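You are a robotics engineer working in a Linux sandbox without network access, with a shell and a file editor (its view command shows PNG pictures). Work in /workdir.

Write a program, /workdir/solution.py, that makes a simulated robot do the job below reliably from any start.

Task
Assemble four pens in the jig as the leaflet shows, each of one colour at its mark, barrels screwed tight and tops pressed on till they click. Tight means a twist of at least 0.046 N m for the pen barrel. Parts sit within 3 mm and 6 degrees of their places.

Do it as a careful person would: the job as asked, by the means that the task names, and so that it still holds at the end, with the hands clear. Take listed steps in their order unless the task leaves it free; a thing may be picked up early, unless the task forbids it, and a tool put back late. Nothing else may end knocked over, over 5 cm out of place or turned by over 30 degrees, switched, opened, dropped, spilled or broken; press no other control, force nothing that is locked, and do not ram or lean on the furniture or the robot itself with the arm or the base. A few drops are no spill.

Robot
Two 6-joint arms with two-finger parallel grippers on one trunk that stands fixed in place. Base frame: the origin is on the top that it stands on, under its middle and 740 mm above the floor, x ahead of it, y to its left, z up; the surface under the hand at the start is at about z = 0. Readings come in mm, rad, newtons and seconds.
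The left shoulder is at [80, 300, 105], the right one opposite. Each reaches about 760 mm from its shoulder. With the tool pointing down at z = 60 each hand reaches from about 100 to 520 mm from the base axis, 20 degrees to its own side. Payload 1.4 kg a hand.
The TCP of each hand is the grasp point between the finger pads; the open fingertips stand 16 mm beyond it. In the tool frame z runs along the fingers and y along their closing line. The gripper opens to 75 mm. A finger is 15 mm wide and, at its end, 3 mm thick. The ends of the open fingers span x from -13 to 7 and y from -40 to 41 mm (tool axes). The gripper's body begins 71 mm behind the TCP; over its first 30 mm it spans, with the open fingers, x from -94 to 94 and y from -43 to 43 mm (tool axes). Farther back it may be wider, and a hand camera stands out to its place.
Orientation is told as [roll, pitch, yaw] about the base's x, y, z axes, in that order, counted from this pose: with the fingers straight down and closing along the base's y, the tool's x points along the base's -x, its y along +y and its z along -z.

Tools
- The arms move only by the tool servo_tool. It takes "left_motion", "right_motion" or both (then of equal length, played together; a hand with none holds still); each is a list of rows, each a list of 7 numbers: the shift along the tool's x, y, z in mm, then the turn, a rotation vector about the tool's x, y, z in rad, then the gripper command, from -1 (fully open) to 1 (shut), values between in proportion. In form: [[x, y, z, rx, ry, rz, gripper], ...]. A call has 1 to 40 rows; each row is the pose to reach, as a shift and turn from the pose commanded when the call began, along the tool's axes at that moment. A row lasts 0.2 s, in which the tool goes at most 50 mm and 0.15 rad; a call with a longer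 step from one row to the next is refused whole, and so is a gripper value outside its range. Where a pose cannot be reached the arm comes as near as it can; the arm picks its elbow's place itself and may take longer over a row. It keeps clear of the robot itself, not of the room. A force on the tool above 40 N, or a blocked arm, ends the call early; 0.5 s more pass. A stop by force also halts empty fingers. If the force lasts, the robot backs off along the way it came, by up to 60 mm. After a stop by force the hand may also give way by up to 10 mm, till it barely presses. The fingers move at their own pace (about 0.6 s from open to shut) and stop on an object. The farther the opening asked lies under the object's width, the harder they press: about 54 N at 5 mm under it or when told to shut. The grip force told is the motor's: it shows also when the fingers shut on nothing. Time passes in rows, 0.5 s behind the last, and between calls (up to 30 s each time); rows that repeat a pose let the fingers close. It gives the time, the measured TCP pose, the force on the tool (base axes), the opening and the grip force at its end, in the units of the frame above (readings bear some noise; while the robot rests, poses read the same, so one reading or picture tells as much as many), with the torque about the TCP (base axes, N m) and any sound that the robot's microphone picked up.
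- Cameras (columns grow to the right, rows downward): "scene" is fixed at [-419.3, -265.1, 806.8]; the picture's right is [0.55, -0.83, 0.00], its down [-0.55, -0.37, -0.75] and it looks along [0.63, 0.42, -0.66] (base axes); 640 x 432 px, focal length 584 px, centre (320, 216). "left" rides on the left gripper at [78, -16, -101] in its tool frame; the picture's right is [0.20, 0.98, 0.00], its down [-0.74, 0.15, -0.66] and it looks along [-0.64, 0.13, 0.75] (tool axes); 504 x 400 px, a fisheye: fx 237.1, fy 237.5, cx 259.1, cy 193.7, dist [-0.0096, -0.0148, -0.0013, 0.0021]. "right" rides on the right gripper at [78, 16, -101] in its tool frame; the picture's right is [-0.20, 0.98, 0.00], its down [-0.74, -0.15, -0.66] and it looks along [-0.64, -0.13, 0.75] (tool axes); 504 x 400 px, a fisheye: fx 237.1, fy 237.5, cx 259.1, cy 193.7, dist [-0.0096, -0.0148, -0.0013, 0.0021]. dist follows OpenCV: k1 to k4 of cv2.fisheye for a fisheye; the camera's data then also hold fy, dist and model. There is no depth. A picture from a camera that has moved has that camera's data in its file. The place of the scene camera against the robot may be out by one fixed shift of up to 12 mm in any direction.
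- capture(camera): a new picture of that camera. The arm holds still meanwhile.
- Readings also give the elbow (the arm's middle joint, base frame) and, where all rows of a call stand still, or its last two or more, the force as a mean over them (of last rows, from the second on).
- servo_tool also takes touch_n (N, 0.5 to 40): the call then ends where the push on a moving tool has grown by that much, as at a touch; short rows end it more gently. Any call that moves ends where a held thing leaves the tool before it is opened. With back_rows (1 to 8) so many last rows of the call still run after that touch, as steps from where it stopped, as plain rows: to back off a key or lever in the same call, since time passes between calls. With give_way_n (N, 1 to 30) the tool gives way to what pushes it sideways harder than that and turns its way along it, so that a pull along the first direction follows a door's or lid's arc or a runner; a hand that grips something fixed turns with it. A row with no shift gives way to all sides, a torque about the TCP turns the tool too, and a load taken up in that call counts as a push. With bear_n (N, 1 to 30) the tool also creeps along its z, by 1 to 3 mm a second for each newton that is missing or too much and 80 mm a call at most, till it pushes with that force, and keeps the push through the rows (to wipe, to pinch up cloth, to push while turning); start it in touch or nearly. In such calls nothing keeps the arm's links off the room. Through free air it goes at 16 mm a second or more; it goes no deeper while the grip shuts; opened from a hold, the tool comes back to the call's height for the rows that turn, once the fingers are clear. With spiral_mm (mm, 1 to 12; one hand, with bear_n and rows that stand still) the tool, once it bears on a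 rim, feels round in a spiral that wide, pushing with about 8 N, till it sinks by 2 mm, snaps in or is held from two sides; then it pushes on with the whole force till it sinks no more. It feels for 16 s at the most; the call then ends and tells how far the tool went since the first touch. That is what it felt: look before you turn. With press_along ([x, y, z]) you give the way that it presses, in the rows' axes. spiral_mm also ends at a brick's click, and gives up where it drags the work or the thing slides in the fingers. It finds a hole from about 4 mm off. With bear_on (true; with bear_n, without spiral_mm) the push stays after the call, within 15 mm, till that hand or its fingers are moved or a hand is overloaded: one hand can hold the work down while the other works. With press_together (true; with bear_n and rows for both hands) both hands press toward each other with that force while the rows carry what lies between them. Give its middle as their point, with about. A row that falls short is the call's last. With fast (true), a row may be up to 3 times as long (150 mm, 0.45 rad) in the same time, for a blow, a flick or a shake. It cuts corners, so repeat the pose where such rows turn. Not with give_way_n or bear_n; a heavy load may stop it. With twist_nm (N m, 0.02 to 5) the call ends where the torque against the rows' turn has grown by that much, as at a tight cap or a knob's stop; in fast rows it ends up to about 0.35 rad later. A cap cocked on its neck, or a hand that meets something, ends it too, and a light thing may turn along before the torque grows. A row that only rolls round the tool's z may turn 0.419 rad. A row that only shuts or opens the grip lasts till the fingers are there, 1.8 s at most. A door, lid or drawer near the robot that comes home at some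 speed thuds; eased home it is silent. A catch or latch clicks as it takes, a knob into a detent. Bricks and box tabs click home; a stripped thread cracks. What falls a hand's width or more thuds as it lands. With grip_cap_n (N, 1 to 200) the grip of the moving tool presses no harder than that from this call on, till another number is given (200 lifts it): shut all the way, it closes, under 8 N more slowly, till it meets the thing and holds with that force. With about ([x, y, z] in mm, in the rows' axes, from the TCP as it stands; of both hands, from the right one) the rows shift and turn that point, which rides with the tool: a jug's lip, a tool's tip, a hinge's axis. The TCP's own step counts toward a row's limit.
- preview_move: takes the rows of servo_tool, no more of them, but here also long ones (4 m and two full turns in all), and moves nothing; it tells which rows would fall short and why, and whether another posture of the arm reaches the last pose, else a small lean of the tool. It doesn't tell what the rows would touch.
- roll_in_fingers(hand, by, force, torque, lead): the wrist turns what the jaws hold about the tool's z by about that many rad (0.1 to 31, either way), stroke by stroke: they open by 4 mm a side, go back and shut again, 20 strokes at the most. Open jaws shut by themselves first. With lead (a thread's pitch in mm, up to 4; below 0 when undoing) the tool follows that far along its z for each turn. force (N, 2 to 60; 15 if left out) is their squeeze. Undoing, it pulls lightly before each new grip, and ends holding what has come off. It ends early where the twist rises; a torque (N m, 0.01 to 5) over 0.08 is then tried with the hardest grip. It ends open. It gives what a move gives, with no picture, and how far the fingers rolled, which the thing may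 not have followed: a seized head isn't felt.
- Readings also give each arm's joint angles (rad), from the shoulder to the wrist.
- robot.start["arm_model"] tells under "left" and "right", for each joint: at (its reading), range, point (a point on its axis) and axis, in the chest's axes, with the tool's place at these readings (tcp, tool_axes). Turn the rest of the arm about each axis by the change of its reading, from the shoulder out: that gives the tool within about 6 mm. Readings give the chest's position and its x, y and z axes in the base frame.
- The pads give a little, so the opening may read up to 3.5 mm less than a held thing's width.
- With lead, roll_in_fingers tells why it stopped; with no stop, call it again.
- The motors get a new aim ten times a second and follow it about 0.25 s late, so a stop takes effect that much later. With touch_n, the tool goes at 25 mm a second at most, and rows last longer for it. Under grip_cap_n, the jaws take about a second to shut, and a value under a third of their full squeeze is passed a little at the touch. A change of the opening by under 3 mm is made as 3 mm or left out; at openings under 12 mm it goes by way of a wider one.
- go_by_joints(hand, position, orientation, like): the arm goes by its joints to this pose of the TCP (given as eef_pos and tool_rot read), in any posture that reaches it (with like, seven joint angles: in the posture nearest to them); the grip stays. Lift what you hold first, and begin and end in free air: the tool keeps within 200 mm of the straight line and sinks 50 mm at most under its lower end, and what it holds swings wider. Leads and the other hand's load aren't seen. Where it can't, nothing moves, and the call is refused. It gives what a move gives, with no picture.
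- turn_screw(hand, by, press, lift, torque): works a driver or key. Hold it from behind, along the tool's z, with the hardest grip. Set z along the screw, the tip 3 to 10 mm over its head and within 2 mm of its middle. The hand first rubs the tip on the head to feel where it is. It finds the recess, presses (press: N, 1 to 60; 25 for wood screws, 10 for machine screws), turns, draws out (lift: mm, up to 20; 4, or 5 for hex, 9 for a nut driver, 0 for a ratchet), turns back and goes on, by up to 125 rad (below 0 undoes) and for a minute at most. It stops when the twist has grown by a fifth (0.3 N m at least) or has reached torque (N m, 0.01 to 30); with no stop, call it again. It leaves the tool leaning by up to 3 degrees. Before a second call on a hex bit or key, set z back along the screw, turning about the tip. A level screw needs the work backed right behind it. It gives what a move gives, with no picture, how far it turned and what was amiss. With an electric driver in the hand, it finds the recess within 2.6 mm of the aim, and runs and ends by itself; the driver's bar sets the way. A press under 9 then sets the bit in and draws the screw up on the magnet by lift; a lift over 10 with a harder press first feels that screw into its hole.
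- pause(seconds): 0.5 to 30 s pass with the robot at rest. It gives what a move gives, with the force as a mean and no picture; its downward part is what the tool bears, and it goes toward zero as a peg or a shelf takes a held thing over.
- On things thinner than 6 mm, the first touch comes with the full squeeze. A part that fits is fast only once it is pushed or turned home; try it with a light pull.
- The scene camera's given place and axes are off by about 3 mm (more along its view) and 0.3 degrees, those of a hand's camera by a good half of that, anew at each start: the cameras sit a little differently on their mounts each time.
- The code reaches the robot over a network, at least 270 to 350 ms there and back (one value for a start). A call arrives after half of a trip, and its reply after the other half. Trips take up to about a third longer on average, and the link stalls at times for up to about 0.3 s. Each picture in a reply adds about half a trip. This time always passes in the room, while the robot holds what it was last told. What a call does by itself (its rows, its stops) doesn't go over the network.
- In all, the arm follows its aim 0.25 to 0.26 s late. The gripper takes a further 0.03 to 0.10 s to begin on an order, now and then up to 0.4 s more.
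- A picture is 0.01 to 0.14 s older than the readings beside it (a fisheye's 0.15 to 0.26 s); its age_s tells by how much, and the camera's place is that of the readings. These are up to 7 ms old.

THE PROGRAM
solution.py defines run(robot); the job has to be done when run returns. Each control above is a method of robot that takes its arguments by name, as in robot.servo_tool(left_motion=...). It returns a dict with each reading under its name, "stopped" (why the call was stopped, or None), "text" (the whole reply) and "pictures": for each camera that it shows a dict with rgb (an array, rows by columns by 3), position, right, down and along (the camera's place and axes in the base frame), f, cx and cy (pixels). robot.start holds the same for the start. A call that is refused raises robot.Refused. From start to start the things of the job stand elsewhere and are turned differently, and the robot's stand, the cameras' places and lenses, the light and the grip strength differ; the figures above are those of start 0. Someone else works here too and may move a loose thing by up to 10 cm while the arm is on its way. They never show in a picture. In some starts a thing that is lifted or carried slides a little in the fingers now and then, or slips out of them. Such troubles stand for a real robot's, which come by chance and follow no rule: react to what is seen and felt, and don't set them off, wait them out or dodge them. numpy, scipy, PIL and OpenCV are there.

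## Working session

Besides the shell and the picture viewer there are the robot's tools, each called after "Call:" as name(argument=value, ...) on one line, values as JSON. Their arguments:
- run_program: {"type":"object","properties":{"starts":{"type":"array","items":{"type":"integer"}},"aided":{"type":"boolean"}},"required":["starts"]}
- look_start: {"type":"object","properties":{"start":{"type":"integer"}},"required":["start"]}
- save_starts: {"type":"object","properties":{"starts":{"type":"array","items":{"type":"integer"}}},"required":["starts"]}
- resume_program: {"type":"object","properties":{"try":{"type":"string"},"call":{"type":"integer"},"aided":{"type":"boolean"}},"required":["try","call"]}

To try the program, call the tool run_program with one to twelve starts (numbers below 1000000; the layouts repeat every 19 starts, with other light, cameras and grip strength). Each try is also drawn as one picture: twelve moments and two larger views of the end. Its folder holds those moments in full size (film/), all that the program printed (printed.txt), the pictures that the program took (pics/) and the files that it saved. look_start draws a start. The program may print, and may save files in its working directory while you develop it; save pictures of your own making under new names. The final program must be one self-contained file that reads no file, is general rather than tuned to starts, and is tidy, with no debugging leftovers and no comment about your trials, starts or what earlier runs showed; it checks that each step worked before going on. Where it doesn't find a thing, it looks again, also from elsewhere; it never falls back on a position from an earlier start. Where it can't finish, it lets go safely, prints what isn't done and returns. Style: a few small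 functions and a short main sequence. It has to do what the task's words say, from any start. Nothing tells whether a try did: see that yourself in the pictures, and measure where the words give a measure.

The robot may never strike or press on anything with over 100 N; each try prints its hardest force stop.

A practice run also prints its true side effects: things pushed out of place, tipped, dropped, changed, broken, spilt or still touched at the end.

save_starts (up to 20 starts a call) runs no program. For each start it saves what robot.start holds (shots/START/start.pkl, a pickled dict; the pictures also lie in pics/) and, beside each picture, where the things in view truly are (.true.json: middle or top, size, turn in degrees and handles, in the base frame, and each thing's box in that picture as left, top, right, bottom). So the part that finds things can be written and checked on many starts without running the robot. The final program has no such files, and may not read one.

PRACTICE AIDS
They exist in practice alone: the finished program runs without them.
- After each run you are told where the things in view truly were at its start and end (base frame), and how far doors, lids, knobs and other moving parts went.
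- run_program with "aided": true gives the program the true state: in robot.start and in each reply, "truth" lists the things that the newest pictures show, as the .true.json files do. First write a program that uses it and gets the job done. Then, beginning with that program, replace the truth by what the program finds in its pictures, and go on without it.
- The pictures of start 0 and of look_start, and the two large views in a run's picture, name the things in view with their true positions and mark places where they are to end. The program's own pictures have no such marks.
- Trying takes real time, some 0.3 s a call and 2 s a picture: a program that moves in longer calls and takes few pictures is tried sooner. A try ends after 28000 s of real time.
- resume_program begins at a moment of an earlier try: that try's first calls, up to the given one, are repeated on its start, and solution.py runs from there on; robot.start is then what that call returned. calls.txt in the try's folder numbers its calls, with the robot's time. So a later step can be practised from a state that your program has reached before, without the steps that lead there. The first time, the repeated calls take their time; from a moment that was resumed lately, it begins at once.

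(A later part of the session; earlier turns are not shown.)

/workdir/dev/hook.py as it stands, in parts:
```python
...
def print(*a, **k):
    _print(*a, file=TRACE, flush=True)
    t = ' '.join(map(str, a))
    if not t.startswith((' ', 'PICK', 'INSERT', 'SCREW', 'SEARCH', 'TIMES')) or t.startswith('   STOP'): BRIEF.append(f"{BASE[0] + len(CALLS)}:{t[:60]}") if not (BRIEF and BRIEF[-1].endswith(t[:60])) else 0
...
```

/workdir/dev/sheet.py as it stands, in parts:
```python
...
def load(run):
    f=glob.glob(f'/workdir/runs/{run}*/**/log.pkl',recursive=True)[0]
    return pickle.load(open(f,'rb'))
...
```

```bash
cd /workdir; sed -n 14,120p runs/033_start1/trace.txt | cut -c1-260; echo ------; grep -n "out of reach" runs/033_start25/trace.txt | head -8 | cut -c1-260; cat runs/033_start25/printed.txt
```

```text
PICK red grip call 15 robot None real 125
  plan [('left', 5, -113), ('left', 5, 6), ('right', 26, 66)]
  look 1 call 18 sup 21/310 miss [-3.04  4.72 33.92] foot 3.0 lean [-0. -0.] off [ -9.  -7.  -3. -15.   9. -18.] sock  TRUE ([205.0, 205.0, 33.0], -80.0, 0, [3.0, 63.0])
    settle [-0.44  1.16 -0.72] [-3.24 -3.73  5.4  -1.22 -0.05 -3.57]
  look 2 call 20 sup 21/230 miss [-0.78  0.96 -0.97] foot 3.0 lean [-0. -0.] off [ -6.  -9.  -0. -17.  11. -17.] sock  TRUE ([205.0, 205.0, 33.0], -80.0, 0, [3.0, 63.0])
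    settle [-0.02 -1.    0.25] [ 4.79  4.38 -3.81  0.86  0.79  5.1 ]
  look 3 call 22 sup 24/236 miss [ 0.49 -0.39  0.2 ] foot 3.0 lean [-0. -0.] off [ -7. -11.   1. -18.  11. -18.] sock  TRUE ([205.0, 205.0, 33.0], -80.0, 0, [3.0, 63.0])
    settle [-0.33 -0.4  -0.66] [ 1.84  2.07  1.26 -2.48 -0.87  3.67]
  look 4 call 24 sup 23/236 miss [ 0.17  0.08 -0.82] foot 3.0 lean [-0.   -0.01] off [ -8.  -7.  -1. -17.  11. -18.] sock  TRUE ([205.0, 205.0, 33.0], -80.0, 0, [3.0, 63.0])
    grip (0, 25) 12.2 21.4
    lift 36 [213.11 203.22  74.57] [ 1.05 -1.5   1.17] [1.3, -1.9, 0.4]
    grip (26,) 26.2 0.0
    lift 40 [212.75 204.04 113.76] [ 0.72 -0.69  0.36] [0.0, -0.1, -0.9]
    grip (0, 25) 0.0 27.2
DROP rack red grip
   truth [([305.0, 205.0, 33.0], -90.0, 0), ([203.0, 206.0, 32.0], -119.0, 16), ([355.0, 205.0, 33.0], -70.0, 0), ([255.0, 205.0, 33.0], -60.0, 0)]
red grip: let fall
  truth scene [('pen grip', [305.0, 205.0, 33.0], -90.0, 0), ('pen grip', [203.0, 206.0, 32.0], -119.0, 16), ('pen grip', [355.0, 205.0, 33.0], -70.0, 0), ('pen grip', [255.0, 205.0, 33.0], -60.0, 0)]
  truth left [('pen grip', [305.0, 205.0, 33.0], -90.0, 0), ('pen grip', [203.0, 206.0, 32.0], -119.0, 16), ('pen grip', [355.0, 205.0, 33.0], -70.0, 0), ('pen grip', [255.0, 205.0, 33.0], -60.0, 0)]
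  truth right [('pen grip', [305.0, 205.0, 33.0], -90.0, 0), ('pen grip', [203.0, 206.0, 32.0], -119.0, 16), ('pen grip', [355.0, 205.0, 33.0], -70.0, 0), ('pen grip', [255.0, 205.0, 33.0], -60.0, 0)]
    grip (36,) 36.0 0.0
    lift 30 [214.33 202.55 143.29] [ 1.28 -1.31 -0.08] [1.4, -0.5, 0.6]
SEARCH red grip call 35 robot 117.7 real 164
  look 6 call 38 sup 0/712 miss [-2.2   1.38  7.45] foot 80.0 lean [-0.01 -0.01] off [ -7.  -1.  -8. -19.   4. -18.] sock  TRUE ([203.0, 206.0, 32.0], -119.0, 16, [1.0, 64.0])
  spot 1 0.0 [235.9  48.   34. ] dir 0 tilt 0
  look 7 call 40 sup 0/695 miss [-53.14 -42.87  13.04] foot 80.0 lean [-0.01 -0.01] off [-14.   1.  -8. -22.   1. -26.] sock  TRUE ([203.0, 206.0, 32.0], -119.0, 16, [1.0, 64.0])
  spot 1 0.43 [205.5 208.3  32.1] dir -127 tilt 0
  look 8 call 43 sup 0/721 miss [-15.58 -33.1    8.95] foot 80.0 lean [-0.01 -0.01] off [ -9.   2. -12. -18.   4. -17.] sock  TRUE ([203.0, 206.0, 32.0], -119.0, 16, [1.0, 64.0])
  look 9 call 45 sup 0/758 miss [ 4.74 33.09  8.55] foot 80.0 lean [-0.01 -0.01] off [ -7.  -3.  -8. -16.   8. -12.] sock  TRUE ([203.0, 206.0, 32.0], -119.0, 16, [1.0, 64.0])
  spot 3 0.44 [207.5 206.9  31.4] dir 96 tilt 0
  look 10 call 47 sup 0/534 miss [ 25.39 109.08   8.73] foot 80.0 lean [-0.01 -0.01] off [ -2.  -4.  -1. -17.  13.  -8.] sock  TRUE ([203.0, 206.0, 32.0], -119.0, 16, [1.0, 64.0])
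  spot 1 0.44 [205.8 205.7  32.5] dir 130 tilt 0
  look 11 call 50 sup 0/733 miss [-11.37 -32.26  11.53] foot 80.0 lean [-0.01 -0.01] off [ -5.   2. -10. -20.   5. -17.] sock  TRUE ([203.0, 206.0, 32.0], -119.0, 16, [1.0, 64.0])
  look 12 call 52 sup 0/757 miss [ 5.96 34.6  10.5 ] foot 80.0 lean [-0.01 -0.01] off [ -7.  -3.  -5. -19.   8. -11.] sock  TRUE ([203.0, 206.0, 32.0], -119.0, 16, [1.0, 64.0])
  spot 3 0.43 [207.2 207.   31.9] dir 106 tilt 0
  look 13 call 55 sup 0/251 miss [105.92 -62.11  11.03] foot 80.0 lean [-0.01 -0.01] off [  0.   3. -16. -16.   3. -10.] sock  TRUE ([203.0, 206.0, 32.0], -119.0, 16, [1.0, 64.0])
  spot 1 0.0 [235.9  48.   34. ] dir 0 tilt 0
  look 14 call 57 sup 0/624 miss [143.98  55.63  11.37] foot 80.0 lean [-0.01 -0.01] off [  2.   5. -17. -12.   7.  -7.] sock  TRUE ([203.0, 206.0, 32.0], -119.0, 16, [1.0, 64.0])
  spot 1 0.0 [235.9  48.   34. ] dir 0 tilt 0
  look 15 call 61 sup 0/482 miss [-209.72  184.69    2.17] foot 80.0 lean [-0.01 -0.01] off [-38.   1.  11.  14. -16.  84.] sock  TRUE ([203.0, 206.0, 32.0], -119.0, 16, [1.0, 64.0])
  spot 1 0.0 [235.9  48.   34. ] dir 0 tilt 0
  look 16 call 63 sup 0/575 miss [ -9.46 285.36  13.07] foot 80.0 lean [-0.01 -0.01] off [-31.  16. -16.  25. -19.  90.] sock  TRUE ([203.0, 206.0, 32.0], -119.0, 16, [1.0, 64.0])
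  spot 1 0.79 [209.2 206.6  33. ] dir 5 tilt 0
  look 17 call 65 sup 0/729 miss [-12.63 -33.56   9.63] foot 80.0 lean [-0.01 -0.01] off [ -7.   1. -10. -20.   4. -16.] sock  TRUE ([203.0, 206.0, 32.0], -119.0, 16, [1.0, 64.0])
  look 18 call 68 sup 0/762 miss [ 8.46 33.22  9.6 ] foot 80.0 lean [-0.01 -0.01] off [ -6.  -3.  -7. -17.   8. -10.] sock  TRUE ([203.0, 206.0, 32.0], -119.0, 16, [1.0, 64.0])
  spot 3 0.6 [207.5 207.   31.2] dir 89 tilt 0
PICK red grip call 68 robot None real 212
  plan [('left', 5, -113), ('left', 5, 6), ('right', 24, 66)]
  look 19 call 71 sup 7/321 miss [ 1.73  0.54 36.51] foot 1.2 lean [0.   0.01] off [ -5.  -4.  -6. -17.   8. -13.] sock  TRUE ([203.0, 206.0, 32.0], -119.0, 16, [1.0, 64.0])
    settle [-0.3  -0.69 -0.23] [ 4.76  5.39 -2.55  1.74  0.91  2.21]
  look 20 call 73 sup 7/211 miss [-0.14 -0.14  0.24] foot 1.2 lean [-0.    0.01] off [ -8.   1. -11. -11.   6. -14.] sock  TRUE ([203.0, 206.0, 32.0], -119.0, 16, [1.0, 64.0])
    grip (0, 25) 13.6 22.5
    lift 36 [209.23 205.86  73.25] [ 0.85 -1.87  1.01] [-0.6, -1.4, -0.3]
INSERT red grip call 75 robot 207.1 real 225
  look 21 call 82 sup 35/1068 miss [ 0.34 -3.09 14.2 ] lean [-0.05  0.07] hold [-2.66  0.   -4.81] [0.02 0.  ] pen [0. 0.] foot 48.2 TRUE ([228.0, 48.0, 76.0], 173.0, 14, [44.0, 107.0])
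    settle [0.69 0.2  0.42] [-1.54  0.43 -2.26  1.56  1.49  0.81]
  look 22 call 85 sup 36/1023 miss [ 1.93 -0.37  5.85] lean [-0.01  0.  ] hold [-2.98 -0.08 -4.48] [ 0.02 -0.  ] pen [0. 0.] foot 39.9 TRUE ([231.0, 49.0, 68.0], 172.0, 9, [37.0, 99.0])
    settle [ 0.47  0.16 -0.13] [-2.35  1.35 -1.16  0.67 -2.38 -3.63]
  look 23 call 88 sup 36/1012 miss [0.79 0.48 6.15] lean [-0.   -0.01] hold [-3.02 -0.19 -4.75] [ 0.02 -0.01] pen [0. 0.] foot 40.2 TRUE ([230.0, 49.0, 68.0], 172.0, 8, [37.0, 99.0])
  lower 25 got 25.0 off [-0.11  1.22] F [-2.1, -0.3, -0.4] w 13.6
  lower 18 got 18.8 off [0.17 0.24] F [-1.0, 0.1, -0.7] w 13.6
  lower 0 got 17.4 off [ 1.07 -0.37] F [-0.2, -0.3, 9.0] w 13.6
   TEXT 96 ['left hand out of reach, approached as far as the arm can: row 14 (row 14: the arm would meet the other arm; short by 1.0 mm and 0.052 rad)']
red grip: the left arm did not get through: out of reach
  truth scene [('pen grip', [305.0, 205.0, 33.0], -90.0, 0), ('pen grip', [230.0, 49.0, 39.0], 147.0, 5), ('pen grip', [355.0, 205.0, 33.0], -70.0, 0), ('pen grip', [255.0, 205.0, 33.0], -60.0, 0)]
  truth left [('pen grip', [305.0, 205.0, 33.0], -90.0, 0), ('pen grip', [230.0, 49.0, 39.0], 147.0, 5), ('pen grip', [355.0, 205.0, 33.0], -70.0, 0), ('pen grip', [255.0, 205.0, 33.0], -60.0, 0)]
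  truth right [('pen grip', [305.0, 205.0, 33.0], -90.0, 0), ('pen grip', [230.0, 49.0, 39.0], 147.0, 5), ('pen grip', [355.0, 205.0, 33.0], -70.0, 0), ('pen grip', [255.0, 205.0, 33.0], -60.0, 0)]
   TEXT 100 ['left hand out of reach, approached as far as the arm can: row 1 (row 1: the arm would meet the other arm; short by 12.0 mm and 0.017 rad)']
INSERT red grip call 100 robot 276.7 real 276
   TEXT 101 ['left hand out of reach, approached as far as the arm can: row 1 (row 1: the arm would meet the other arm; short by 23.0 mm and 0.035 rad)']
red grip: the left arm did not get through: out of reach
  truth scene [('pen grip', [305.0, 205.0, 33.0], -90.0, 0), ('pen grip', [230.0, 48.0, 39.0], 147.0, 4), ('pen grip', [355.0, 205.0, 33.0], -70.0, 0), ('pen grip', [255.0, 205.0, 33.0], -60.0, 0)]
  truth left [('pen grip', [305.0, 205.0, 33.0], -90.0, 0), ('pen grip', [230.0, 48.0, 39.0], 147.0, 4), ('pen grip', [355.0, 205.0, 33.0], -70.0, 0), ('pen grip', [255.0, 205.0, 33.0], -60.0, 0)]
  truth right [('pen grip', [305.0, 205.0, 33.0], -90.0, 0), ('pen grip', [230.0, 48.0, 39.0], 147.0, 4), ('pen grip', [355.0, 205.0, 33.0], -70.0, 0), ('pen grip', [255.0, 205.0, 33.0], -60.0, 0)]
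   TEXT 105 ['left hand out of reach, approached as far as the arm can: row 1 (row 1: the arm would meet the other arm; short by 15.0 mm and 0.017 rad)']
INSERT red grip call 105 robot 280.6 real 280
   TEXT 106 ['left hand out of reach, approached as far as the arm can: row 1 (row 1: the arm would meet the other arm; short by 23.0 mm and 0.035 rad)']
red grip: the left arm did not get through: out of reach
  truth scene [('pen grip', [305.0, 205.0, 33.0], -90.0, 0), ('pen grip', [230.0, 48.0, 38.0], 146.0, 4), ('pen grip', [355.0, 205.0, 33.0], -70.0, 0), ('pen grip', [255.0, 205.0, 33.0], -60.0, 0)]
  truth left [('pen grip', [305.0, 205.0, 33.0], -90.0, 0), ('pen grip', [230.0, 48.0, 38.0], 146.0, 4), ('pen grip', [355.0, 205.0, 33.0], -70.0, 0), ('pen grip', [255.0, 205.0, 33.0], -60.0, 0)]
  truth right [('pen grip', [305.0, 205.0, 33.0], -90.0, 0), ('pen grip', [230.0, 48.0, 38.0], 146.0, 4), ('pen grip', [355.0, 205.0, 33.0], -70.0, 0), ('pen grip', [255.0, 205.0, 33.0], -60.0, 0)]
   TEXT 110 ['left hand out of reach, approached as far as the arm can: row 1 (row 1: the arm would meet the other arm; short by 14.0 mm and 0.017 rad)']
INSERT red grip call 110 robot 284.5 real 285
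   TEXT 111 ['left hand out of reach, approached as far as the arm can: row 1 (row 1: the arm would meet the other arm; short by 23.0 mm and 0.035 rad)']
red grip: the left arm did not get through: out of reach
  truth scene [('pen grip', [305.0, 205.0, 33.0], -90.0, 0), ('pen grip', [230.0, 48.0, 38.0], 146.0, 4), ('pen grip', [355.0, 205.0, 33.0], -70.0, 0), ('pen grip', [255.0, 205.0, 33.0], -60.0, 0)]
  truth left [('pen grip', [305.0, 205.0, 33.0], -90.0, 0), ('pen grip', [230.0, 48.0, 38.0], 146.0, 4), ('pen grip', [355.0, 205.0, 33.0], -70.0, 0), ('pen grip', [255.0, 205.0, 33.0], -60.0, 0)]
  truth right [('pen grip', [305.0, 205.0, 33.0], -90.0, 0), ('pen grip', [230.0, 48.0, 38.0], 146.0, 4), ('pen grip', [355.0, 205.0, 33.0], -70.0, 0), ('pen grip', [255.0, 205.0, 33.0], -60.0, 0)]
   TEXT 115 ['left hand out of reach, approached as far as the arm can: row 1 (row 1: the arm would meet the other arm; short by 14.0 mm and 0.017 rad)']
INSERT red grip call 115 robot 288.5 real 289
   TEXT 116 ['left hand out of reach, approached as far as the arm can: row 1 (row 1: the arm would meet the other arm; short by 24.0 mm and 0.035 rad)']
red grip: the left arm did not get through: out of reach
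  truth scene [('pen grip', [305.0, 205.0, 33.0], -90.0, 0), ('pen grip', [230.0, 48.0, 38.0], 146.0, 4), ('pen grip', [355.0, 205.0, 33.0], -70.0, 0), ('pen grip', [255.0, 205.0, 33.0], -60.0, 0)]
  truth left [('pen grip', [305.0, 205.0, 33.0], -90.0, 0), ('pen grip', [230.0, 48.0, 38.0], 146.0, 4), ('pen grip', [355.0, 205.0, 33.0], -70.0, 0), ('pen grip', [255.0, 205.0, 33.0], -60.0, 0)]
  truth right [('pen grip', [305.0, 205.0, 33.0], -90.0, 0), ('pen grip', [230.0, 48.0, 38.0], 146.0, 4), ('pen grip', [355.0, 205.0, 33.0], -70.0, 0), ('pen grip', [255.0, 205.0, 33.0], -60.0, 0)]
   TEXT 120 ['left hand out of reach, approached as far as the arm can: row 1 (row 1: the arm would meet the other arm; short by 14.0 mm and 0.017 rad)']
  PUT left [212.4 205.8  33. ] dir 3 tilt 0
   TEXT 121 ['left hand out of reach, approached as far as the arm can: row 1 (row 1: the arm would meet the other arm; short by 24.0 mm and 0.035 rad)']
    grip (36,) 36.2 0.0
   TEXT 123 ['left hand out of reach, approached as far as the arm can: row 1 (row 1: the arm would meet the other arm; short by 16.0 mm and 0.017 rad)']
FAILED red grip
PICK black grip call 123 robot 296.3 real 296
  plan [('left', 5, -29), ('left', 5, -89), ('left', 5, 30), ('right', 33, 30), ('right', 30, 90)]
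   TEXT 124 ['left hand out of reach, approached as far as the arm can: row 1 (row 1: the arm would meet the other arm; short by 20.0 mm and 0.017 rad)']
black grip: the left arm did not get through: out of reach
  truth scene [('pen grip', [305.0, 205.0, 33.0], -90.0, 0), ('pen grip', [230.0, 48.0, 34.0], 150.0, 2), ('pen grip', [355.0, 205.0, 33.0], -70.0, 0), ('pen grip', [255.0, 205.0, 33.0], -60.0, 0)]
  truth left [('pen grip', [305.0, 205.0, 33.0], -90.0, 0), ('pen grip', [230.0, 48.0, 34.0], 150.0, 2), ('pen grip', [355.0, 205.0, 33.0], -70.0, 0), ('pen grip', [255.0, 205.0, 33.0], -60.0, 0)]
------
178:   TEXT 193 ['left hand out of reach, approached as far as the arm can: row 1 (row 1: joint 4 at its end (1 is at the shoulder); short by 3.0 mm and 0.052 rad)']
179:red refill: the left arm did not get through: out of reach
185:   TEXT 197 ['left hand out of reach, approached as far as the arm can: row 1 (row 1: joint 4 at its end (1 is at the shoulder); short by 3.0 mm and 0.052 rad)']
186:red refill: the left arm did not get through: out of reach
192:   TEXT 201 ['left hand out of reach, approached as far as the arm can: row 1 (row 1: joint 4 at its end (1 is at the shoulder); short by 3.0 mm and 0.052 rad)']
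193:red refill: the left arm did not get through: out of reach
200:   TEXT 205 ['left hand out of reach, approached as far as the arm can: row 1 (row 1: joint 4 at its end (1 is at the shoulder); short by 3.0 mm and 0.052 rad)']
201:black grip: the left arm did not get through: out of reach
35:DROP rack blue grip; 35:blue grip: let fall; 50:blue grip: it is not where it was seen; 111:FAILED blue grip; 163:DROP red refill [393. 261. 217.]; 163:red refill: let fall; 181:red refill: row 1 steps farther than a row can; nothing move; 189:   STOP servo_tool stopped in row 5 (left hand): the force o; 189:red refill: the left arm did not get through: stopped in row; 193:red refill: the left arm did not get through: out of reach; 204:FAILED red refill; 205:black grip: the left arm did not get through: out of reach; 229:black refill: the left arm did not get through: out of reach; 268:DROP rack black barrel; 268:black barrel: let fall; 283:black barrel: the left arm did not get through: out of reach; 331:FAILED black barrel; 332:CRASH Trouble('the left arm did not get through: out of reac | real 642
```

View /workdir/runs/033_start1/trouble_97_scene.png

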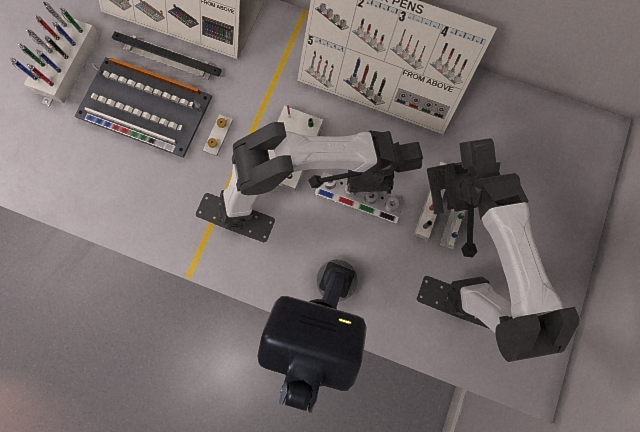

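```bash
cd /workdir; sed -n 140,186p runs/033_start25/trace.txt | cut -c1-300; grep -n "^19[0-3]\|^18[0-9]" runs/033_start25/calls.txt | cut -c1-300
```

```text
    settle [ 1.6  -0.35  1.42] [ 1.53  2.28 -8.82  2.27  1.53  5.18]
  look 42 call 157 sup 65/189 miss [1.69 0.03 1.56] foot 2.9 lean [-0.03 -0.01] off [ 57.   5.  -4. -53. -36. -14.] sock  TRUE ([404.0, 364.0, 52.0], -90.0, 1, [3.0, 101.0])
    grip (0, 20) 4.8 22.3
    lift 36 [415.42 339.57 116.79] [-1.2   0.85 -1.01] [-1.3, -1.4, -2.0]
    grip (0, 25) 0.0 16.6
DROP red refill [393. 261. 217.]
   truth [([304.0, 364.0, 52.0], -90.0, 1), ([360.0, 347.0, 33.0], -75.0, 90), ([254.0, 364.0, 52.0], -90.0, 1), ([354.0, 364.0, 52.0], -90.0, 1)]
red refill: let fall
  truth scene [('ink refill', [304.0, 364.0, 52.0], -90.0, 1), ('ink refill', [360.0, 347.0, 33.0], -75.0, 90), ('ink refill', [254.0, 364.0, 52.0], -90.0, 1), ('ink refill', [354.0, 364.0, 52.0], -90.0, 1)]
  truth left [('ink refill', [304.0, 364.0, 52.0], -90.0, 1), ('ink refill', [360.0, 347.0, 33.0], -75.0, 90), ('ink refill', [254.0, 364.0, 52.0], -90.0, 1), ('ink refill', [354.0, 364.0, 52.0], -90.0, 1)]
  truth right [('ink refill', [304.0, 364.0, 52.0], -90.0, 1), ('ink refill', [360.0, 347.0, 33.0], -75.0, 90), ('ink refill', [254.0, 364.0, 52.0], -90.0, 1), ('ink refill', [354.0, 364.0, 52.0], -90.0, 1)]
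    grip (36,) 36.0 0.0
    lift 30 [416.05 257.13 240.19] [-6.01  0.54  3.06] [-1.4, 0.8, -1.2]
SEARCH red refill call 168 robot 448.3 real 439
  look 44 call 171 sup 0/514 miss [-64.77   3.92 -66.43] foot 122.8 lean [-0.2   0.02] off [ 54. -10.  -6. -47. -38. -12.] sock  TRUE ([354.0, 364.0, 52.0], -90.0, 1, [3.0, 101.0])
  spot 1 0.43 [366.6 325.   32.6] dir -167 tilt 90
  look 45 call 173 sup 0/264 miss [-56.17 -89.03 -69.45] foot 122.8 lean [-0.2   0.02] off [ 50. -16.   3. -53. -41. -16.] sock  TRUE ([354.0, 364.0, 52.0], -90.0, 1, [3.0, 101.0])
  look 46 call 176 sup 0/412 miss [-62.82 -23.33 -72.6 ] foot 122.8 lean [-0.2   0.02] off [ 51. -11.  -2. -50. -41. -16.] sock  TRUE ([354.0, 364.0, 52.0], -90.0, 1, [3.0, 101.0])
  spot 3 0.83 [375.1 326.3  34.2] dir -168 tilt 91
PICK_UP red refill call 176 robot None real 448
  GRAB left 106.0 [-41.14   0.     2.98] [375.1 326.3  34.2] dir -168 tilt 91
  look 47 call 179 sup 58/210 miss [27.07 -7.9  78.39] foot 35.5 lean [-0.98 -0.22] off [ 45. -12.  -6. -43. -41. -15.] sock  TRUE ([360.0, 347.0, 33.0], -75.0, 90, [29.0, 37.0])
    settle [-16.42   1.23  56.48] [ -13.15 -140.11  -24.05  110.72   -2.65   12.66]
  look 48 call 181 sup 56/233 miss [15.74 -2.45 77.89] foot 35.6 lean [-0.98 -0.21] off [ 49. -16.  -8. -47. -40. -13.] sock  TRUE ([360.0, 347.0, 33.0], -75.0, 90, [29.0, 37.0])
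red refill: row 1 steps farther than a row can; nothing moved
  truth scene [('ink refill', [304.0, 364.0, 52.0], -90.0, 1), ('ink refill', [360.0, 347.0, 33.0], -75.0, 90), ('ink refill', [254.0, 364.0, 52.0], -90.0, 1), ('ink refill', [351.0, 361.0, 51.0], -91.0, 11)]
  truth left [('ink refill', [304.0, 364.0, 52.0], -90.0, 1), ('ink refill', [360.0, 347.0, 33.0], -75.0, 90), ('ink refill', [254.0, 364.0, 52.0], -90.0, 1), ('ink refill', [351.0, 361.0, 51.0], -91.0, 11)]
  truth right [('ink refill', [304.0, 364.0, 52.0], -90.0, 1), ('ink refill', [360.0, 347.0, 33.0], -75.0, 90), ('ink refill', [254.0, 364.0, 52.0], -90.0, 1), ('ink refill', [351.0, 361.0, 51.0], -91.0, 11)]
PICK_UP red refill call 184 robot None real 458
  GRAB left 106.0 [-41.14   0.     2.98] [375.1 326.4  34.8] dir -168 tilt 91
  look 50 call 188 sup 57/236 miss [20.29 -2.17 76.69] foot 36.1 lean [-0.98 -0.21] off [ 47. -26.  -9. -44. -39. -13.] sock  TRUE ([360.0, 347.0, 33.0], -75.0, 90, [29.0, 37.0])
   STOP servo_tool stopped in row 5 (left hand): the force on the tool passed its limit at 48 N (the readings are from after the stop); the commanded pose is now the measured one
red refill: the left arm did not get through: stopped in row 5 (left hand): the force on the tool passed its limit at 48 N (the readings are from after the stop); the commanded pose is now the measured one
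  truth scene [('ink refill', [304.0, 364.0, 52.0], -90.0, 1), ('ink refill', [360.0, 347.0, 33.0], -75.0, 90), ('ink refill', [254.0, 364.0, 52.0], -90.0, 1), ('ink refill', [351.0, 362.0, 51.0], -93.0, 10)]
  truth left [('ink refill', [304.0, 364.0, 52.0], -90.0, 1), ('ink refill', [360.0, 347.0, 33.0], -75.0, 90), ('ink refill', [254.0, 364.0, 52.0], -90.0, 1), ('ink refill', [351.0, 362.0, 51.0], -93.0, 10)]
  truth right [('ink refill', [304.0, 364.0, 52.0], -90.0, 1), ('ink refill', [360.0, 347.0, 33.0], -75.0, 90), ('ink refill', [254.0, 364.0, 52.0], -90.0, 1), ('ink refill', [351.0, 362.0, 51.0], -93.0, 10)]
PICK_UP red refill call 192 robot None real 465
  GRAB left 106.0 [-41.14   0.     2.98] [374.9 326.4  35.3] dir -168 tilt 91
   TEXT 193 ['left hand out of reach, approached as far as the arm can: row 1 (row 1: joint 4 at its end (1 is at the shoulder); short by 3.0 mm and 0.052 rad)']
red refill: the left arm did not get through: out of reach
  truth scene [('ink refill', [304.0, 364.0, 52.0], -90.0, 1), ('ink refill', [360.0, 347.0, 33.0], -75.0, 90), ('ink refill', [254.0, 364.0, 52.0], -90.0, 1), ('ink refill', [351.0, 362.0, 51.0], -93.0, 10)]
  truth left [('ink refill', [304.0, 364.0, 52.0], -90.0, 1), ('ink refill', [360.0, 347.0, 33.0], -75.0, 90), ('ink refill', [254.0, 364.0, 52.0], -90.0, 1), ('ink refill', [351.0, 362.0, 51.0], -93.0, 10)]
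  truth right [('ink refill', [304.0, 364.0, 52.0], -90.0, 1), ('ink refill', [360.0, 347.0, 33.0], -75.0, 90), ('ink refill', [254.0, 364.0, 52.0], -90.0, 1), ('ink refill', [351.0, 362.0, 51.0], -93.0, 10)]
PICK_UP red refill call 196 robot None real 469
  GRAB left 106.0 [-41.14   0.     2.98] [374.9 326.4  35.3] dir -168 tilt 91
   TEXT 197 ['left hand out of reach, approached as far as the arm can: row 1 (row 1: joint 4 at its end (1 is at the shoulder); short by 3.0 mm and 0.052 rad)']
red refill: the left arm did not get through: out of reach
180:180 474.5 s servo_tool
181:181 474.8 s capture
182:182 475.8 s capture
183:183 476.3 s capture
184:184 476.7 s capture
185:185 479.4 s servo_tool
186:186 481.0 s servo_tool
187:187 482.6 s servo_tool
188:188 482.9 s capture
189:189 485.0 s servo_tool
190:190 485.3 s capture
191:191 485.8 s capture
192:192 486.2 s capture
193:193 487.9 s servo_tool
```

```bash
cd /workdir; for s in 3 5 7 13 15 31; do echo "== $s"; cat runs/033_start$s/printed.txt; done; grep -n "DROP" -A1 runs/033_start5/trace.txt | cut -c1-250
```

```text
== 3
35:DROP mouth red grip; 35:red grip: let fall; 50:OK red grip; 75:DROP mouth red refill; 75:red refill: let fall; 91:OK red refill; 106:DROP rack red barrel; 106:red barrel: let fall; 122:red barrel: it is not where it was seen; 196:FAILED red barrel | real 403
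== 5
43:DROP mouth red grip; 43:red grip: let fall; 61:OK red grip; 84:DROP pen red refill; 84:red refill: let fall; 101:OK red refill; 115:DROP rack red barrel; 115:red barrel: let fall; 180:OK red barrel; 232:red barrel: it does not get tight | real 1391
== 7
28:DROP rack green grip; 28:green grip: let fall; 65:OK green grip; 92:DROP mouth green refill; 92:green refill: let fall; 110:OK green refill; 138:DROP mouth green barrel; 138:green barrel: let fall; 154:OK green barrel; 216:DROP pen green top; 216:green top: let fall; 230:green top: it has fallen over, and its clip cannot be set fr; 245:FAILED green top | real 512
== 13
36:DROP red grip [229. 124. 178.]; 36:red grip: let fall; 77:OK red grip; 93:DROP red refill [342. 258. 214.]; 93:red refill: let fall; 161:red refill: it does not sit right; 170:red refill: it is not where it was seen; 202:red refill: it is nowhere to be seen; 268:FAILED red refill; 340:blue barrel: the left arm cannot reach that far; 395:blue barrel: it is not where it was seen; 567:FAILED blue barrel | real 906
== 15
41:DROP rack black grip; 41:black grip: let fall; 82:OK black grip; 116:DROP mouth black refill; 116:black refill: let fall; 133:OK black refill; 145:DROP rack black barrel; 145:black barrel: let fall; 157:black barrel: it lies where the fingers cannot get at it; 172:FAILED black barrel | real 592
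== 31
41:DROP pen blue grip; 41:blue grip: let fall; 53:blue grip: it lies where the fingers cannot get at it; 68:FAILED blue grip; 130:DROP mouth black refill; 130:black refill: let fall; 163:OK black refill; 182:DROP pen black barrel; 182:black barrel: let fall; 195:black barrel: it lies where the fingers cannot get at it; 210:FAILED black barrel | real 455
33:DROP mouth red grip
34-   truth [([355.0, 155.0, 33.0], -90.0, 0), ([280.0, -2.0, 34.0], -90.0, 2), ([405.0, 155.0, 33.0], -70.0, 0), ([305.0, 155.0, 33.0], -60.0, 0)]
--
68:DROP pen red refill
69-   truth [([304.0, 214.0, 52.0], -90.0, 1), ([279.0, -3.0, 67.0], -109.0, 0), ([254.0, 214.0, 52.0], -90.0, 1), ([354.0, 214.0, 52.0], -90.0, 1)]
--
96:DROP rack red barrel
97-   truth [([405.0, -210.0, 38.0], -90.0, 0), ([278.0, -218.0, 37.0], -76.0, 90), ([355.0, -210.0, 38.0], -90.0, 0), ([255.0, -210.0, 38.0], -90.0, 0)]
```

```bash
cd /workdir; python3 - <<'E'
import cv2, numpy as np
a=[cv2.imread(f'runs/033_start25/trouble_{n}.png') for n in ('182_scene','183_left')]
h=max(x.shape[0] for x in a)
im=np.hstack([np.pad(x,((0,h-x.shape[0]),(0,0),(0,0))) for x in a])
cv2.imwrite('/tmp/v.png',cv2.resize(im,None,fx=1.5,fy=1.5))
E
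cat dev/src/1_geometry.py
```

```text
"""Assembles four click pens in their jig: grips, refills, barrels, tops.

The arms' readings are too loose for these parts, so every picture is matched
against a model of the bench, which tells where the hands and parts truly are.
Lengths are in mm; poses are 4 x 4 matrices in the base frame.
"""
import itertools
from collections import namedtuple
from contextlib import suppress
from operator import itemgetter

import cv2
import numpy as np
from scipy.linalg import expm
from scipy.ndimage import map_coordinates
from scipy.optimize import least_squares, linear_sum_assignment
from scipy.spatial import ConvexHull
from scipy.spatial.transform import Rotation

COLOURS = ("blue", "red", "green", "black")
X, Y, Z = np.eye(3)
FINGERS_DOWN = np.diag([-1.0, 1.0, -1.0, 1.0])
inv, norm, first = np.linalg.inv, np.linalg.norm, itemgetter(0)


class Trouble(Exception):
    """A step that did not work."""


# ---------------------------------------------------------------- geometry

def frame(position=(0, 0, 0), turn=(0, 0, 0)):
    pose = np.eye(4)
    pose[:3, :3] = cv2.Rodrigues(np.array(turn, float))[0]
    pose[:3, 3] = position
    return pose


def frame_of(position, axes):
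    return frame(position, Rotation.from_matrix(np.transpose(axes)).as_rotvec())


def turn_of(pose):
    return Rotation.from_matrix(pose[:3, :3]).as_rotvec()


def apply(pose, points):
    return np.asarray(points, float) @ pose[:3, :3].T + pose[:3, 3]


def wrap(angle, period=2 * np.pi):
    return (angle + period / 2) % period - period / 2


def bearing(vector):
    return np.arctan2(vector[1], vector[0])


def hinge(axis, point):
    """The twist that turns about a line."""
    return np.r_[axis, np.cross(point, axis)]


def slide(axis):
    return np.r_[0, 0, 0, axis]


def motion(twist):
    a, b, c, x, y, z = twist
    return expm(np.array([[0, -c, b, x], [c, 0, -a, y], [-b, a, 0, z], [0, 0, 0, 0]]))


def upright(point, heading):
    return frame(point, Z * heading)


def attitude(heading, tilt):
    """Fingers down, leaning out by tilt toward the compass direction heading."""
    return frame(turn=Z * heading) @ frame(turn=-Y * tilt) @ FINGERS_DOWN


# ---------------------------------------------------------------- shapes

class Solid:
    """A convex piece of a body. The outline of a dark one is measured in pictures."""

    def __init__(self, points, dark=False):
        self.points, self.dark = np.array(points, float), dark
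        self.planes = np.unique(ConvexHull(self.points).equations.round(4), axis=0)


def lathe(profile, dark=False, sides=20, at=(0, 0)):
    """A turned solid from its (radius, height) pairs."""
    angles = np.arange(sides) * 2 * np.pi / sides
    ring = np.c_[np.cos(angles), np.sin(angles)]
    return Solid([[*(at + radius * point), height] for radius, height in profile for point in ring], dark)


def rod(radius, low, high, **details):
    return lathe([(radius, low), (radius, high)], **details)


def block(xs, ys, zs, dark=False):
    return Solid(list(itertools.product(xs, ys, zs)), dark)


def rack(half_width, bore):
    holes = [rod(bore, 30, 30.02, dark=True, at=(50 * k - 75, 0)) for k in range(4)]
    return [block((-100, 100), (-half_width, half_width), (0, 30)), *holes]


def hand_shape(opening):
    sections = [(15.5, 6.2, -5.8, 0.0, 0.0, 2.8, 2.2), (-11.2, 6.3, -29.4, 0.8, 0.9, 7.5, 5.0),
                (-52.0, 6.4, -66.5, 3.3, 3.6, 24.4, 15.0)]
    rings = [[[near, a, z], [far, b, z], [near, c, z], [far, d, z]]
             for z, near, far, a, b, c, d in sections]
    fingers = [Solid((np.array(lower + upper) + Y * opening / 2) * (1, side, 1), dark=True)
               for side in (1, -1) for lower, upper in zip(rings, rings[1:])]
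    roots = [block((-66, 7), side * (opening / 2 + np.array([2, 25])), (-66, -52)) for side in (1, -1)]
    return fingers + roots + [block((-94, 5), (-50, 50), (-100, -62)), rod(36, -190, -100, sides=8)]


SHAPES = {
    "grip": [lathe([(5.2, 12.5), (7.09, 20), (7.09, 50)], dark=True, sides=6), rod(4.7, 50, 60),
             lathe([(2, 0), (4.7, 12.5)], sides=8)],
    "refill": [rod(2.6, 53.7, 98, dark=True), rod(2.0, 0, 53.7, sides=8)],
    "barrel": [rod(6.33, 5, 70, dark=True), rod(7, 0, 5)],
    "top": [lathe([(6.35, 30), (6.35, 40), (5.4, 44)], dark=True), rod(3.3, 44, 54, sides=8),
            rod(3.5, 22, 30, sides=8), block((-1.5, 1.5), (-10, -6), (0, 40))],
    "mark": [block((-19, 19), (-6.63, 6.63), (0, 0.02), dark=True)],
}
FIXTURES = {
    "grip": rack(25, 7.3),
    "refill": rack(25, 2.8),
    "barrel": rack(16, 6.55),
    "top": [block((-100, 100), (-6, 6), (0, 45))],
    "mark": [rod(16, 4, 34, at=(56 * k - 84, 28.8)) for k in range(4)]
    + [rod(3.85, 4, 5, dark=True, at=(x, 41.5)) for x in (-55.8, 55.8)],
}
# Each kind stands in a row of four: pitch, height of the feet, height of the colour in view.
ROWS = {"grip": (50, 3, 40), "refill": (50, 3, 79), "barrel": (50, 3, 51),
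        "top": (50, 15, 52), "mark": (56, 4.6, 4.6)}


class Body:
    def __init__(self, kind, colour, solids, pose):
        self.kind, self.colour, self.solids, self.pose = kind, colour, solids, pose
        self.missing = False

    def __str__(self):
        return f"{self.colour} {self.kind}"

    def point(self, height):
        return apply(self.pose, Z * height)

    def outside(self, other):
        """For each pair of solids, how far the other's lies beyond the best face of this one's."""
        corners = [apply(inv(self.pose) @ other.pose, solid.points) for solid in other.solids]
        return np.array([[(points @ solid.planes[:, :3].T + solid.planes[:, 3]).min(0).max()
                          for points in corners] for solid in self.solids])

    def gap(self, other):
        return np.maximum(self.outside(other), other.outside(self).T).min()


class Freedom:
    """Ways in which some bodies and cameras may be off together; each twist is one sigma long."""

    def __init__(self, members, twists):
        self.members, self.twists = members, np.transpose(twists)
        self.amount = np.zeros(len(twists))

    def move(self, step):
        self.amount += step
        shift = motion(self.twists @ step)
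        for member in self.members:
            member.pose = shift @ member.pose


def play_of(members, pose, shifts, turns):
    """Freedom to shift along and turn about the axes of a pose."""
    axes, origin = pose[:3, :3].T, pose[:3, 3]
    return Freedom(members, [slide(a) * s for a, s in zip(axes, shifts) if s]
                   + [hinge(a, origin) * s for a, s in zip(axes, turns) if s])
```

View /tmp/v.png

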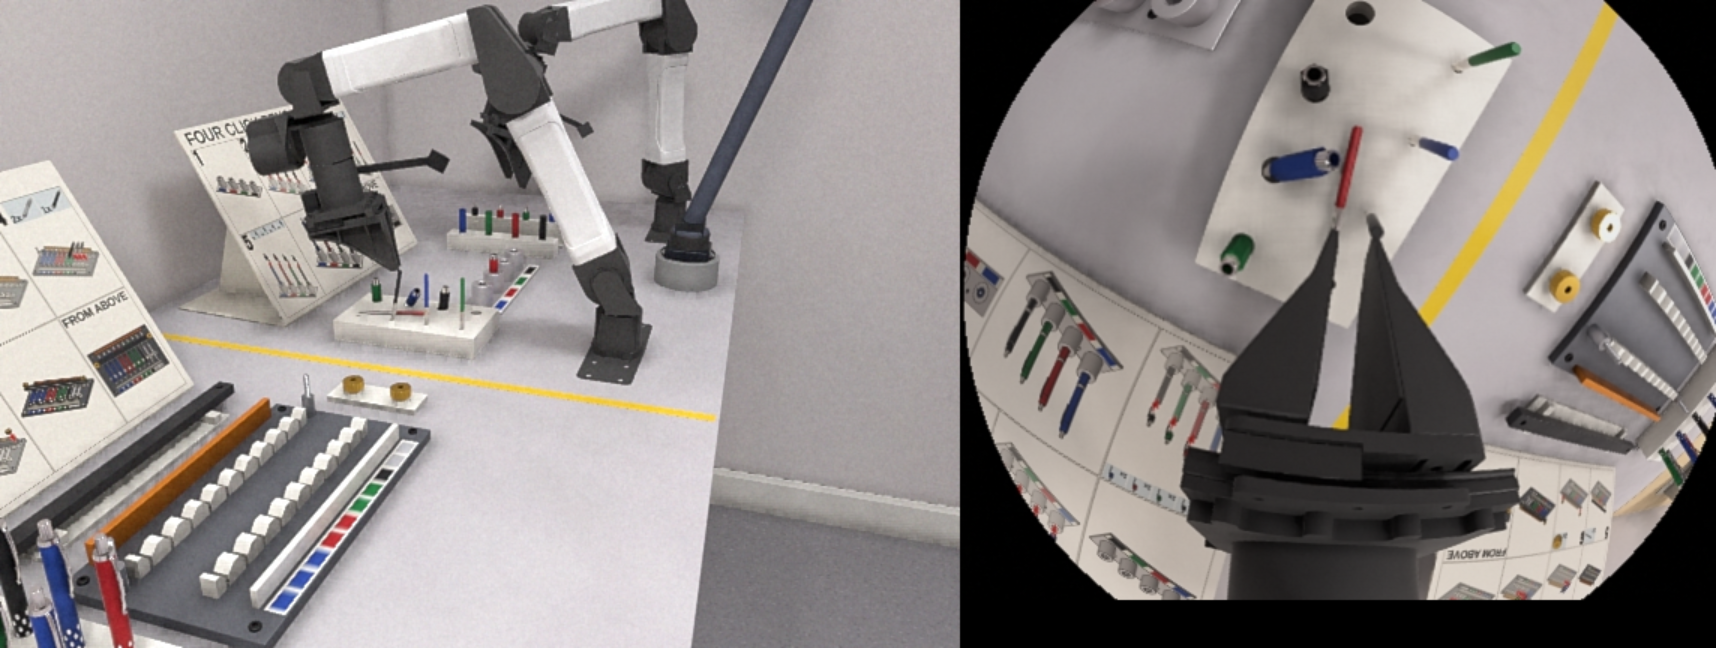

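```bash
cd /workdir; python3 - <<'E'
import pickle, numpy as np
np.set_printoptions(suppress=True, linewidth=200, precision=3)
L=pickle.load(open('runs/033_start25/log.pkl','rb'))
st=pickle.load(open([p for p in __import__('glob').glob('shots/*/start.pkl')][0],'rb'))
print(st['arm_model']['left']['range'])
for k in list(range(176,206))+list(range(280,290)):
    n,kw,d=L['calls'][k]
    if n!='servo_tool': continue
    side='left' if 'left_motion' in kw else 'right'
    rows=np.array(kw[side+'_motion'])
    print(k+1,side,len(rows),rows[0],np.array(d[side+'_joint angles']),d[side+'_eef_pos'],d[side+'_wrist_force'],[l for l in d['text'].split('\n') if 'reach' in l or 'stopped' in l])
E
```

```text
[[-2.58309, 3.01942], [-1.53589, 2.05949], [0.0, 0.0], [0.03491, 3.05433], [-1.53589, 1.53589], [0.03491, 3.10669], [-2.05949, 2.05949]]
177 left 7 [-16.95    8.188   0.386   0.019  -0.026  -0.068   0.661] [-0.185  0.305  0.     1.417  1.422  1.59   0.108] [361.1, 354.6, 139.1] [-1.3, -0.3, -0.2] []
178 left 5 [ 0.369 -0.1   19.048 -0.012  0.073  0.     0.661] [-0.183  0.414  0.     1.393  1.478  1.59   0.11 ] [356.1, 353.2, 116.2] [-3.0, -0.4, 10.8] []
180 left 31 [-2.217 -1.473  5.546 -0.008  0.035  0.004  0.661] [-0.173  0.529  0.     1.279  1.606  1.583  0.124] [355.3, 347.8, 113.9] [6.5, 1.5, 28.5] []
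185 left 6 [-5.153 -0.559 -3.876  0.016 -0.09  -0.     0.661] [-0.175  0.37   0.     1.449  1.428  1.585  0.122] [355.1, 348.5, 114.7] [0.9, -0.5, 18.1] []
186 left 4 [-10.66   -4.897  -0.124   0.002  -0.01    0.03    0.661] [-0.169  0.419  0.     1.389  1.48   1.583  0.105] [357.3, 348.1, 115.3] [-0.5, 0.6, 17.5] []
187 left 4 [-0.949 -0.303 31.035 -0.013  0.079  0.     0.661] [-0.168  0.476  0.     1.351  1.531  1.583  0.106] [354.8, 347.1, 110.3] [-0.7, 0.6, 35.5] []
189 left 32 [-2.069 -0.605  5.024 -0.007  0.033  0.001  0.661] [-0.164  0.499  0.     1.302  1.574  1.588  0.106] [356.4, 347.7, 115.5] [8.3, 1.6, 8.3] ['stopped in row 5 (left hand): the force on the tool passed its limit at 48 N (the readings are from after the stop); the commanded pose is now the measured one']
193 left 6 [ 0.165  0.097 -3.348  0.009 -0.057 -0.001  0.661] [-0.166  0.492  0.     1.307  1.573  1.59   0.106] [356.0, 347.9, 116.9] [9.2, 2.4, 8.9] ['left hand out of reach, approached as far as the arm can: row 1 (row 1: joint 4 at its end (1 is at the shoulder); short by 3.0 mm and 0.052 rad)']
197 left 6 [ 1.1    0.193 -3.112  0.009 -0.053 -0.001  0.661] [-0.166  0.49   0.     1.307  1.571  1.59   0.106] [356.0, 347.9, 116.9] [8.3, 1.9, 8.7] ['left hand out of reach, approached as far as the arm can: row 1 (row 1: joint 4 at its end (1 is at the shoulder); short by 3.0 mm and 0.052 rad)']
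201 left 6 [ 1.621  0.249 -3.176  0.009 -0.051 -0.001  0.661] [-0.166  0.49   0.     1.307  1.571  1.59   0.106] [356.0, 347.9, 117.0] [8.4, 2.1, 8.9] ['left hand out of reach, approached as far as the arm can: row 1 (row 1: joint 4 at its end (1 is at the shoulder); short by 3.0 mm and 0.052 rad)']
205 left 6 [ 1.545  0.24  -3.142  0.009 -0.051 -0.001  0.04 ] [-0.161  0.487  0.     1.307  1.566  1.567  0.11 ] [357.9, 342.6, 117.6] [7.6, -0.3, 8.7] ['left hand out of reach, approached as far as the arm can: row 1 (row 1: joint 4 at its end (1 is at the shoulder); short by 3.0 mm and 0.052 rad)']
281 right 3 [-1.202  0.471 -2.495  0.     0.001  0.    -1.   ] [0.775 0.264 0.    1.457 1.332 1.536 0.295] [275.4, -63.3, 140.1] [0.5, 2.9, 0.3] []
282 right 20 [ -0.412 -15.463  -4.873  -0.02   -0.024  -0.006  -1.   ] [ 0.023 -0.218  0.     1.756  1.213  1.347 -0.511] [321.8, -278.0, 193.4] [0.6, 0.4, -0.1] []
283 left 6 [ 1.964  0.232 -3.236  0.01  -0.049  0.001  0.04 ] [-0.161  0.48   0.     1.314  1.559  1.569  0.11 ] [357.7, 343.0, 117.8] [2.4, -0.6, 6.4] ['left hand out of reach, approached as far as the arm can: row 1 (row 1: joint 4 at its end (1 is at the shoulder); short by 4.0 mm and 0.052 rad)']
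287 right 16 [-16.618   9.82    8.105  -0.012  -0.005  -0.043   0.04 ] [ 0.913  0.047  0.     1.676  1.066  1.44  -0.3  ] [253.2, -35.7, 150.7] [0.2, 0.3, 0.7] []
288 right 3 [ 4.413  0.226  8.579  0.    -0.001 -0.     0.04 ] [ 0.911  0.047  0.     1.709  1.045  1.44  -0.302] [252.3, -37.9, 142.2] [-1.0, -0.2, -1.0] []
290 right 31 [ 4.711 -0.883  7.996  0.004  0.001  0.003  0.04 ] [ 0.906  0.054  0.     1.836  0.908  1.449 -0.3  ] [256.0, -37.5, 108.1] [-0.8, -0.8, 0.0] []
```

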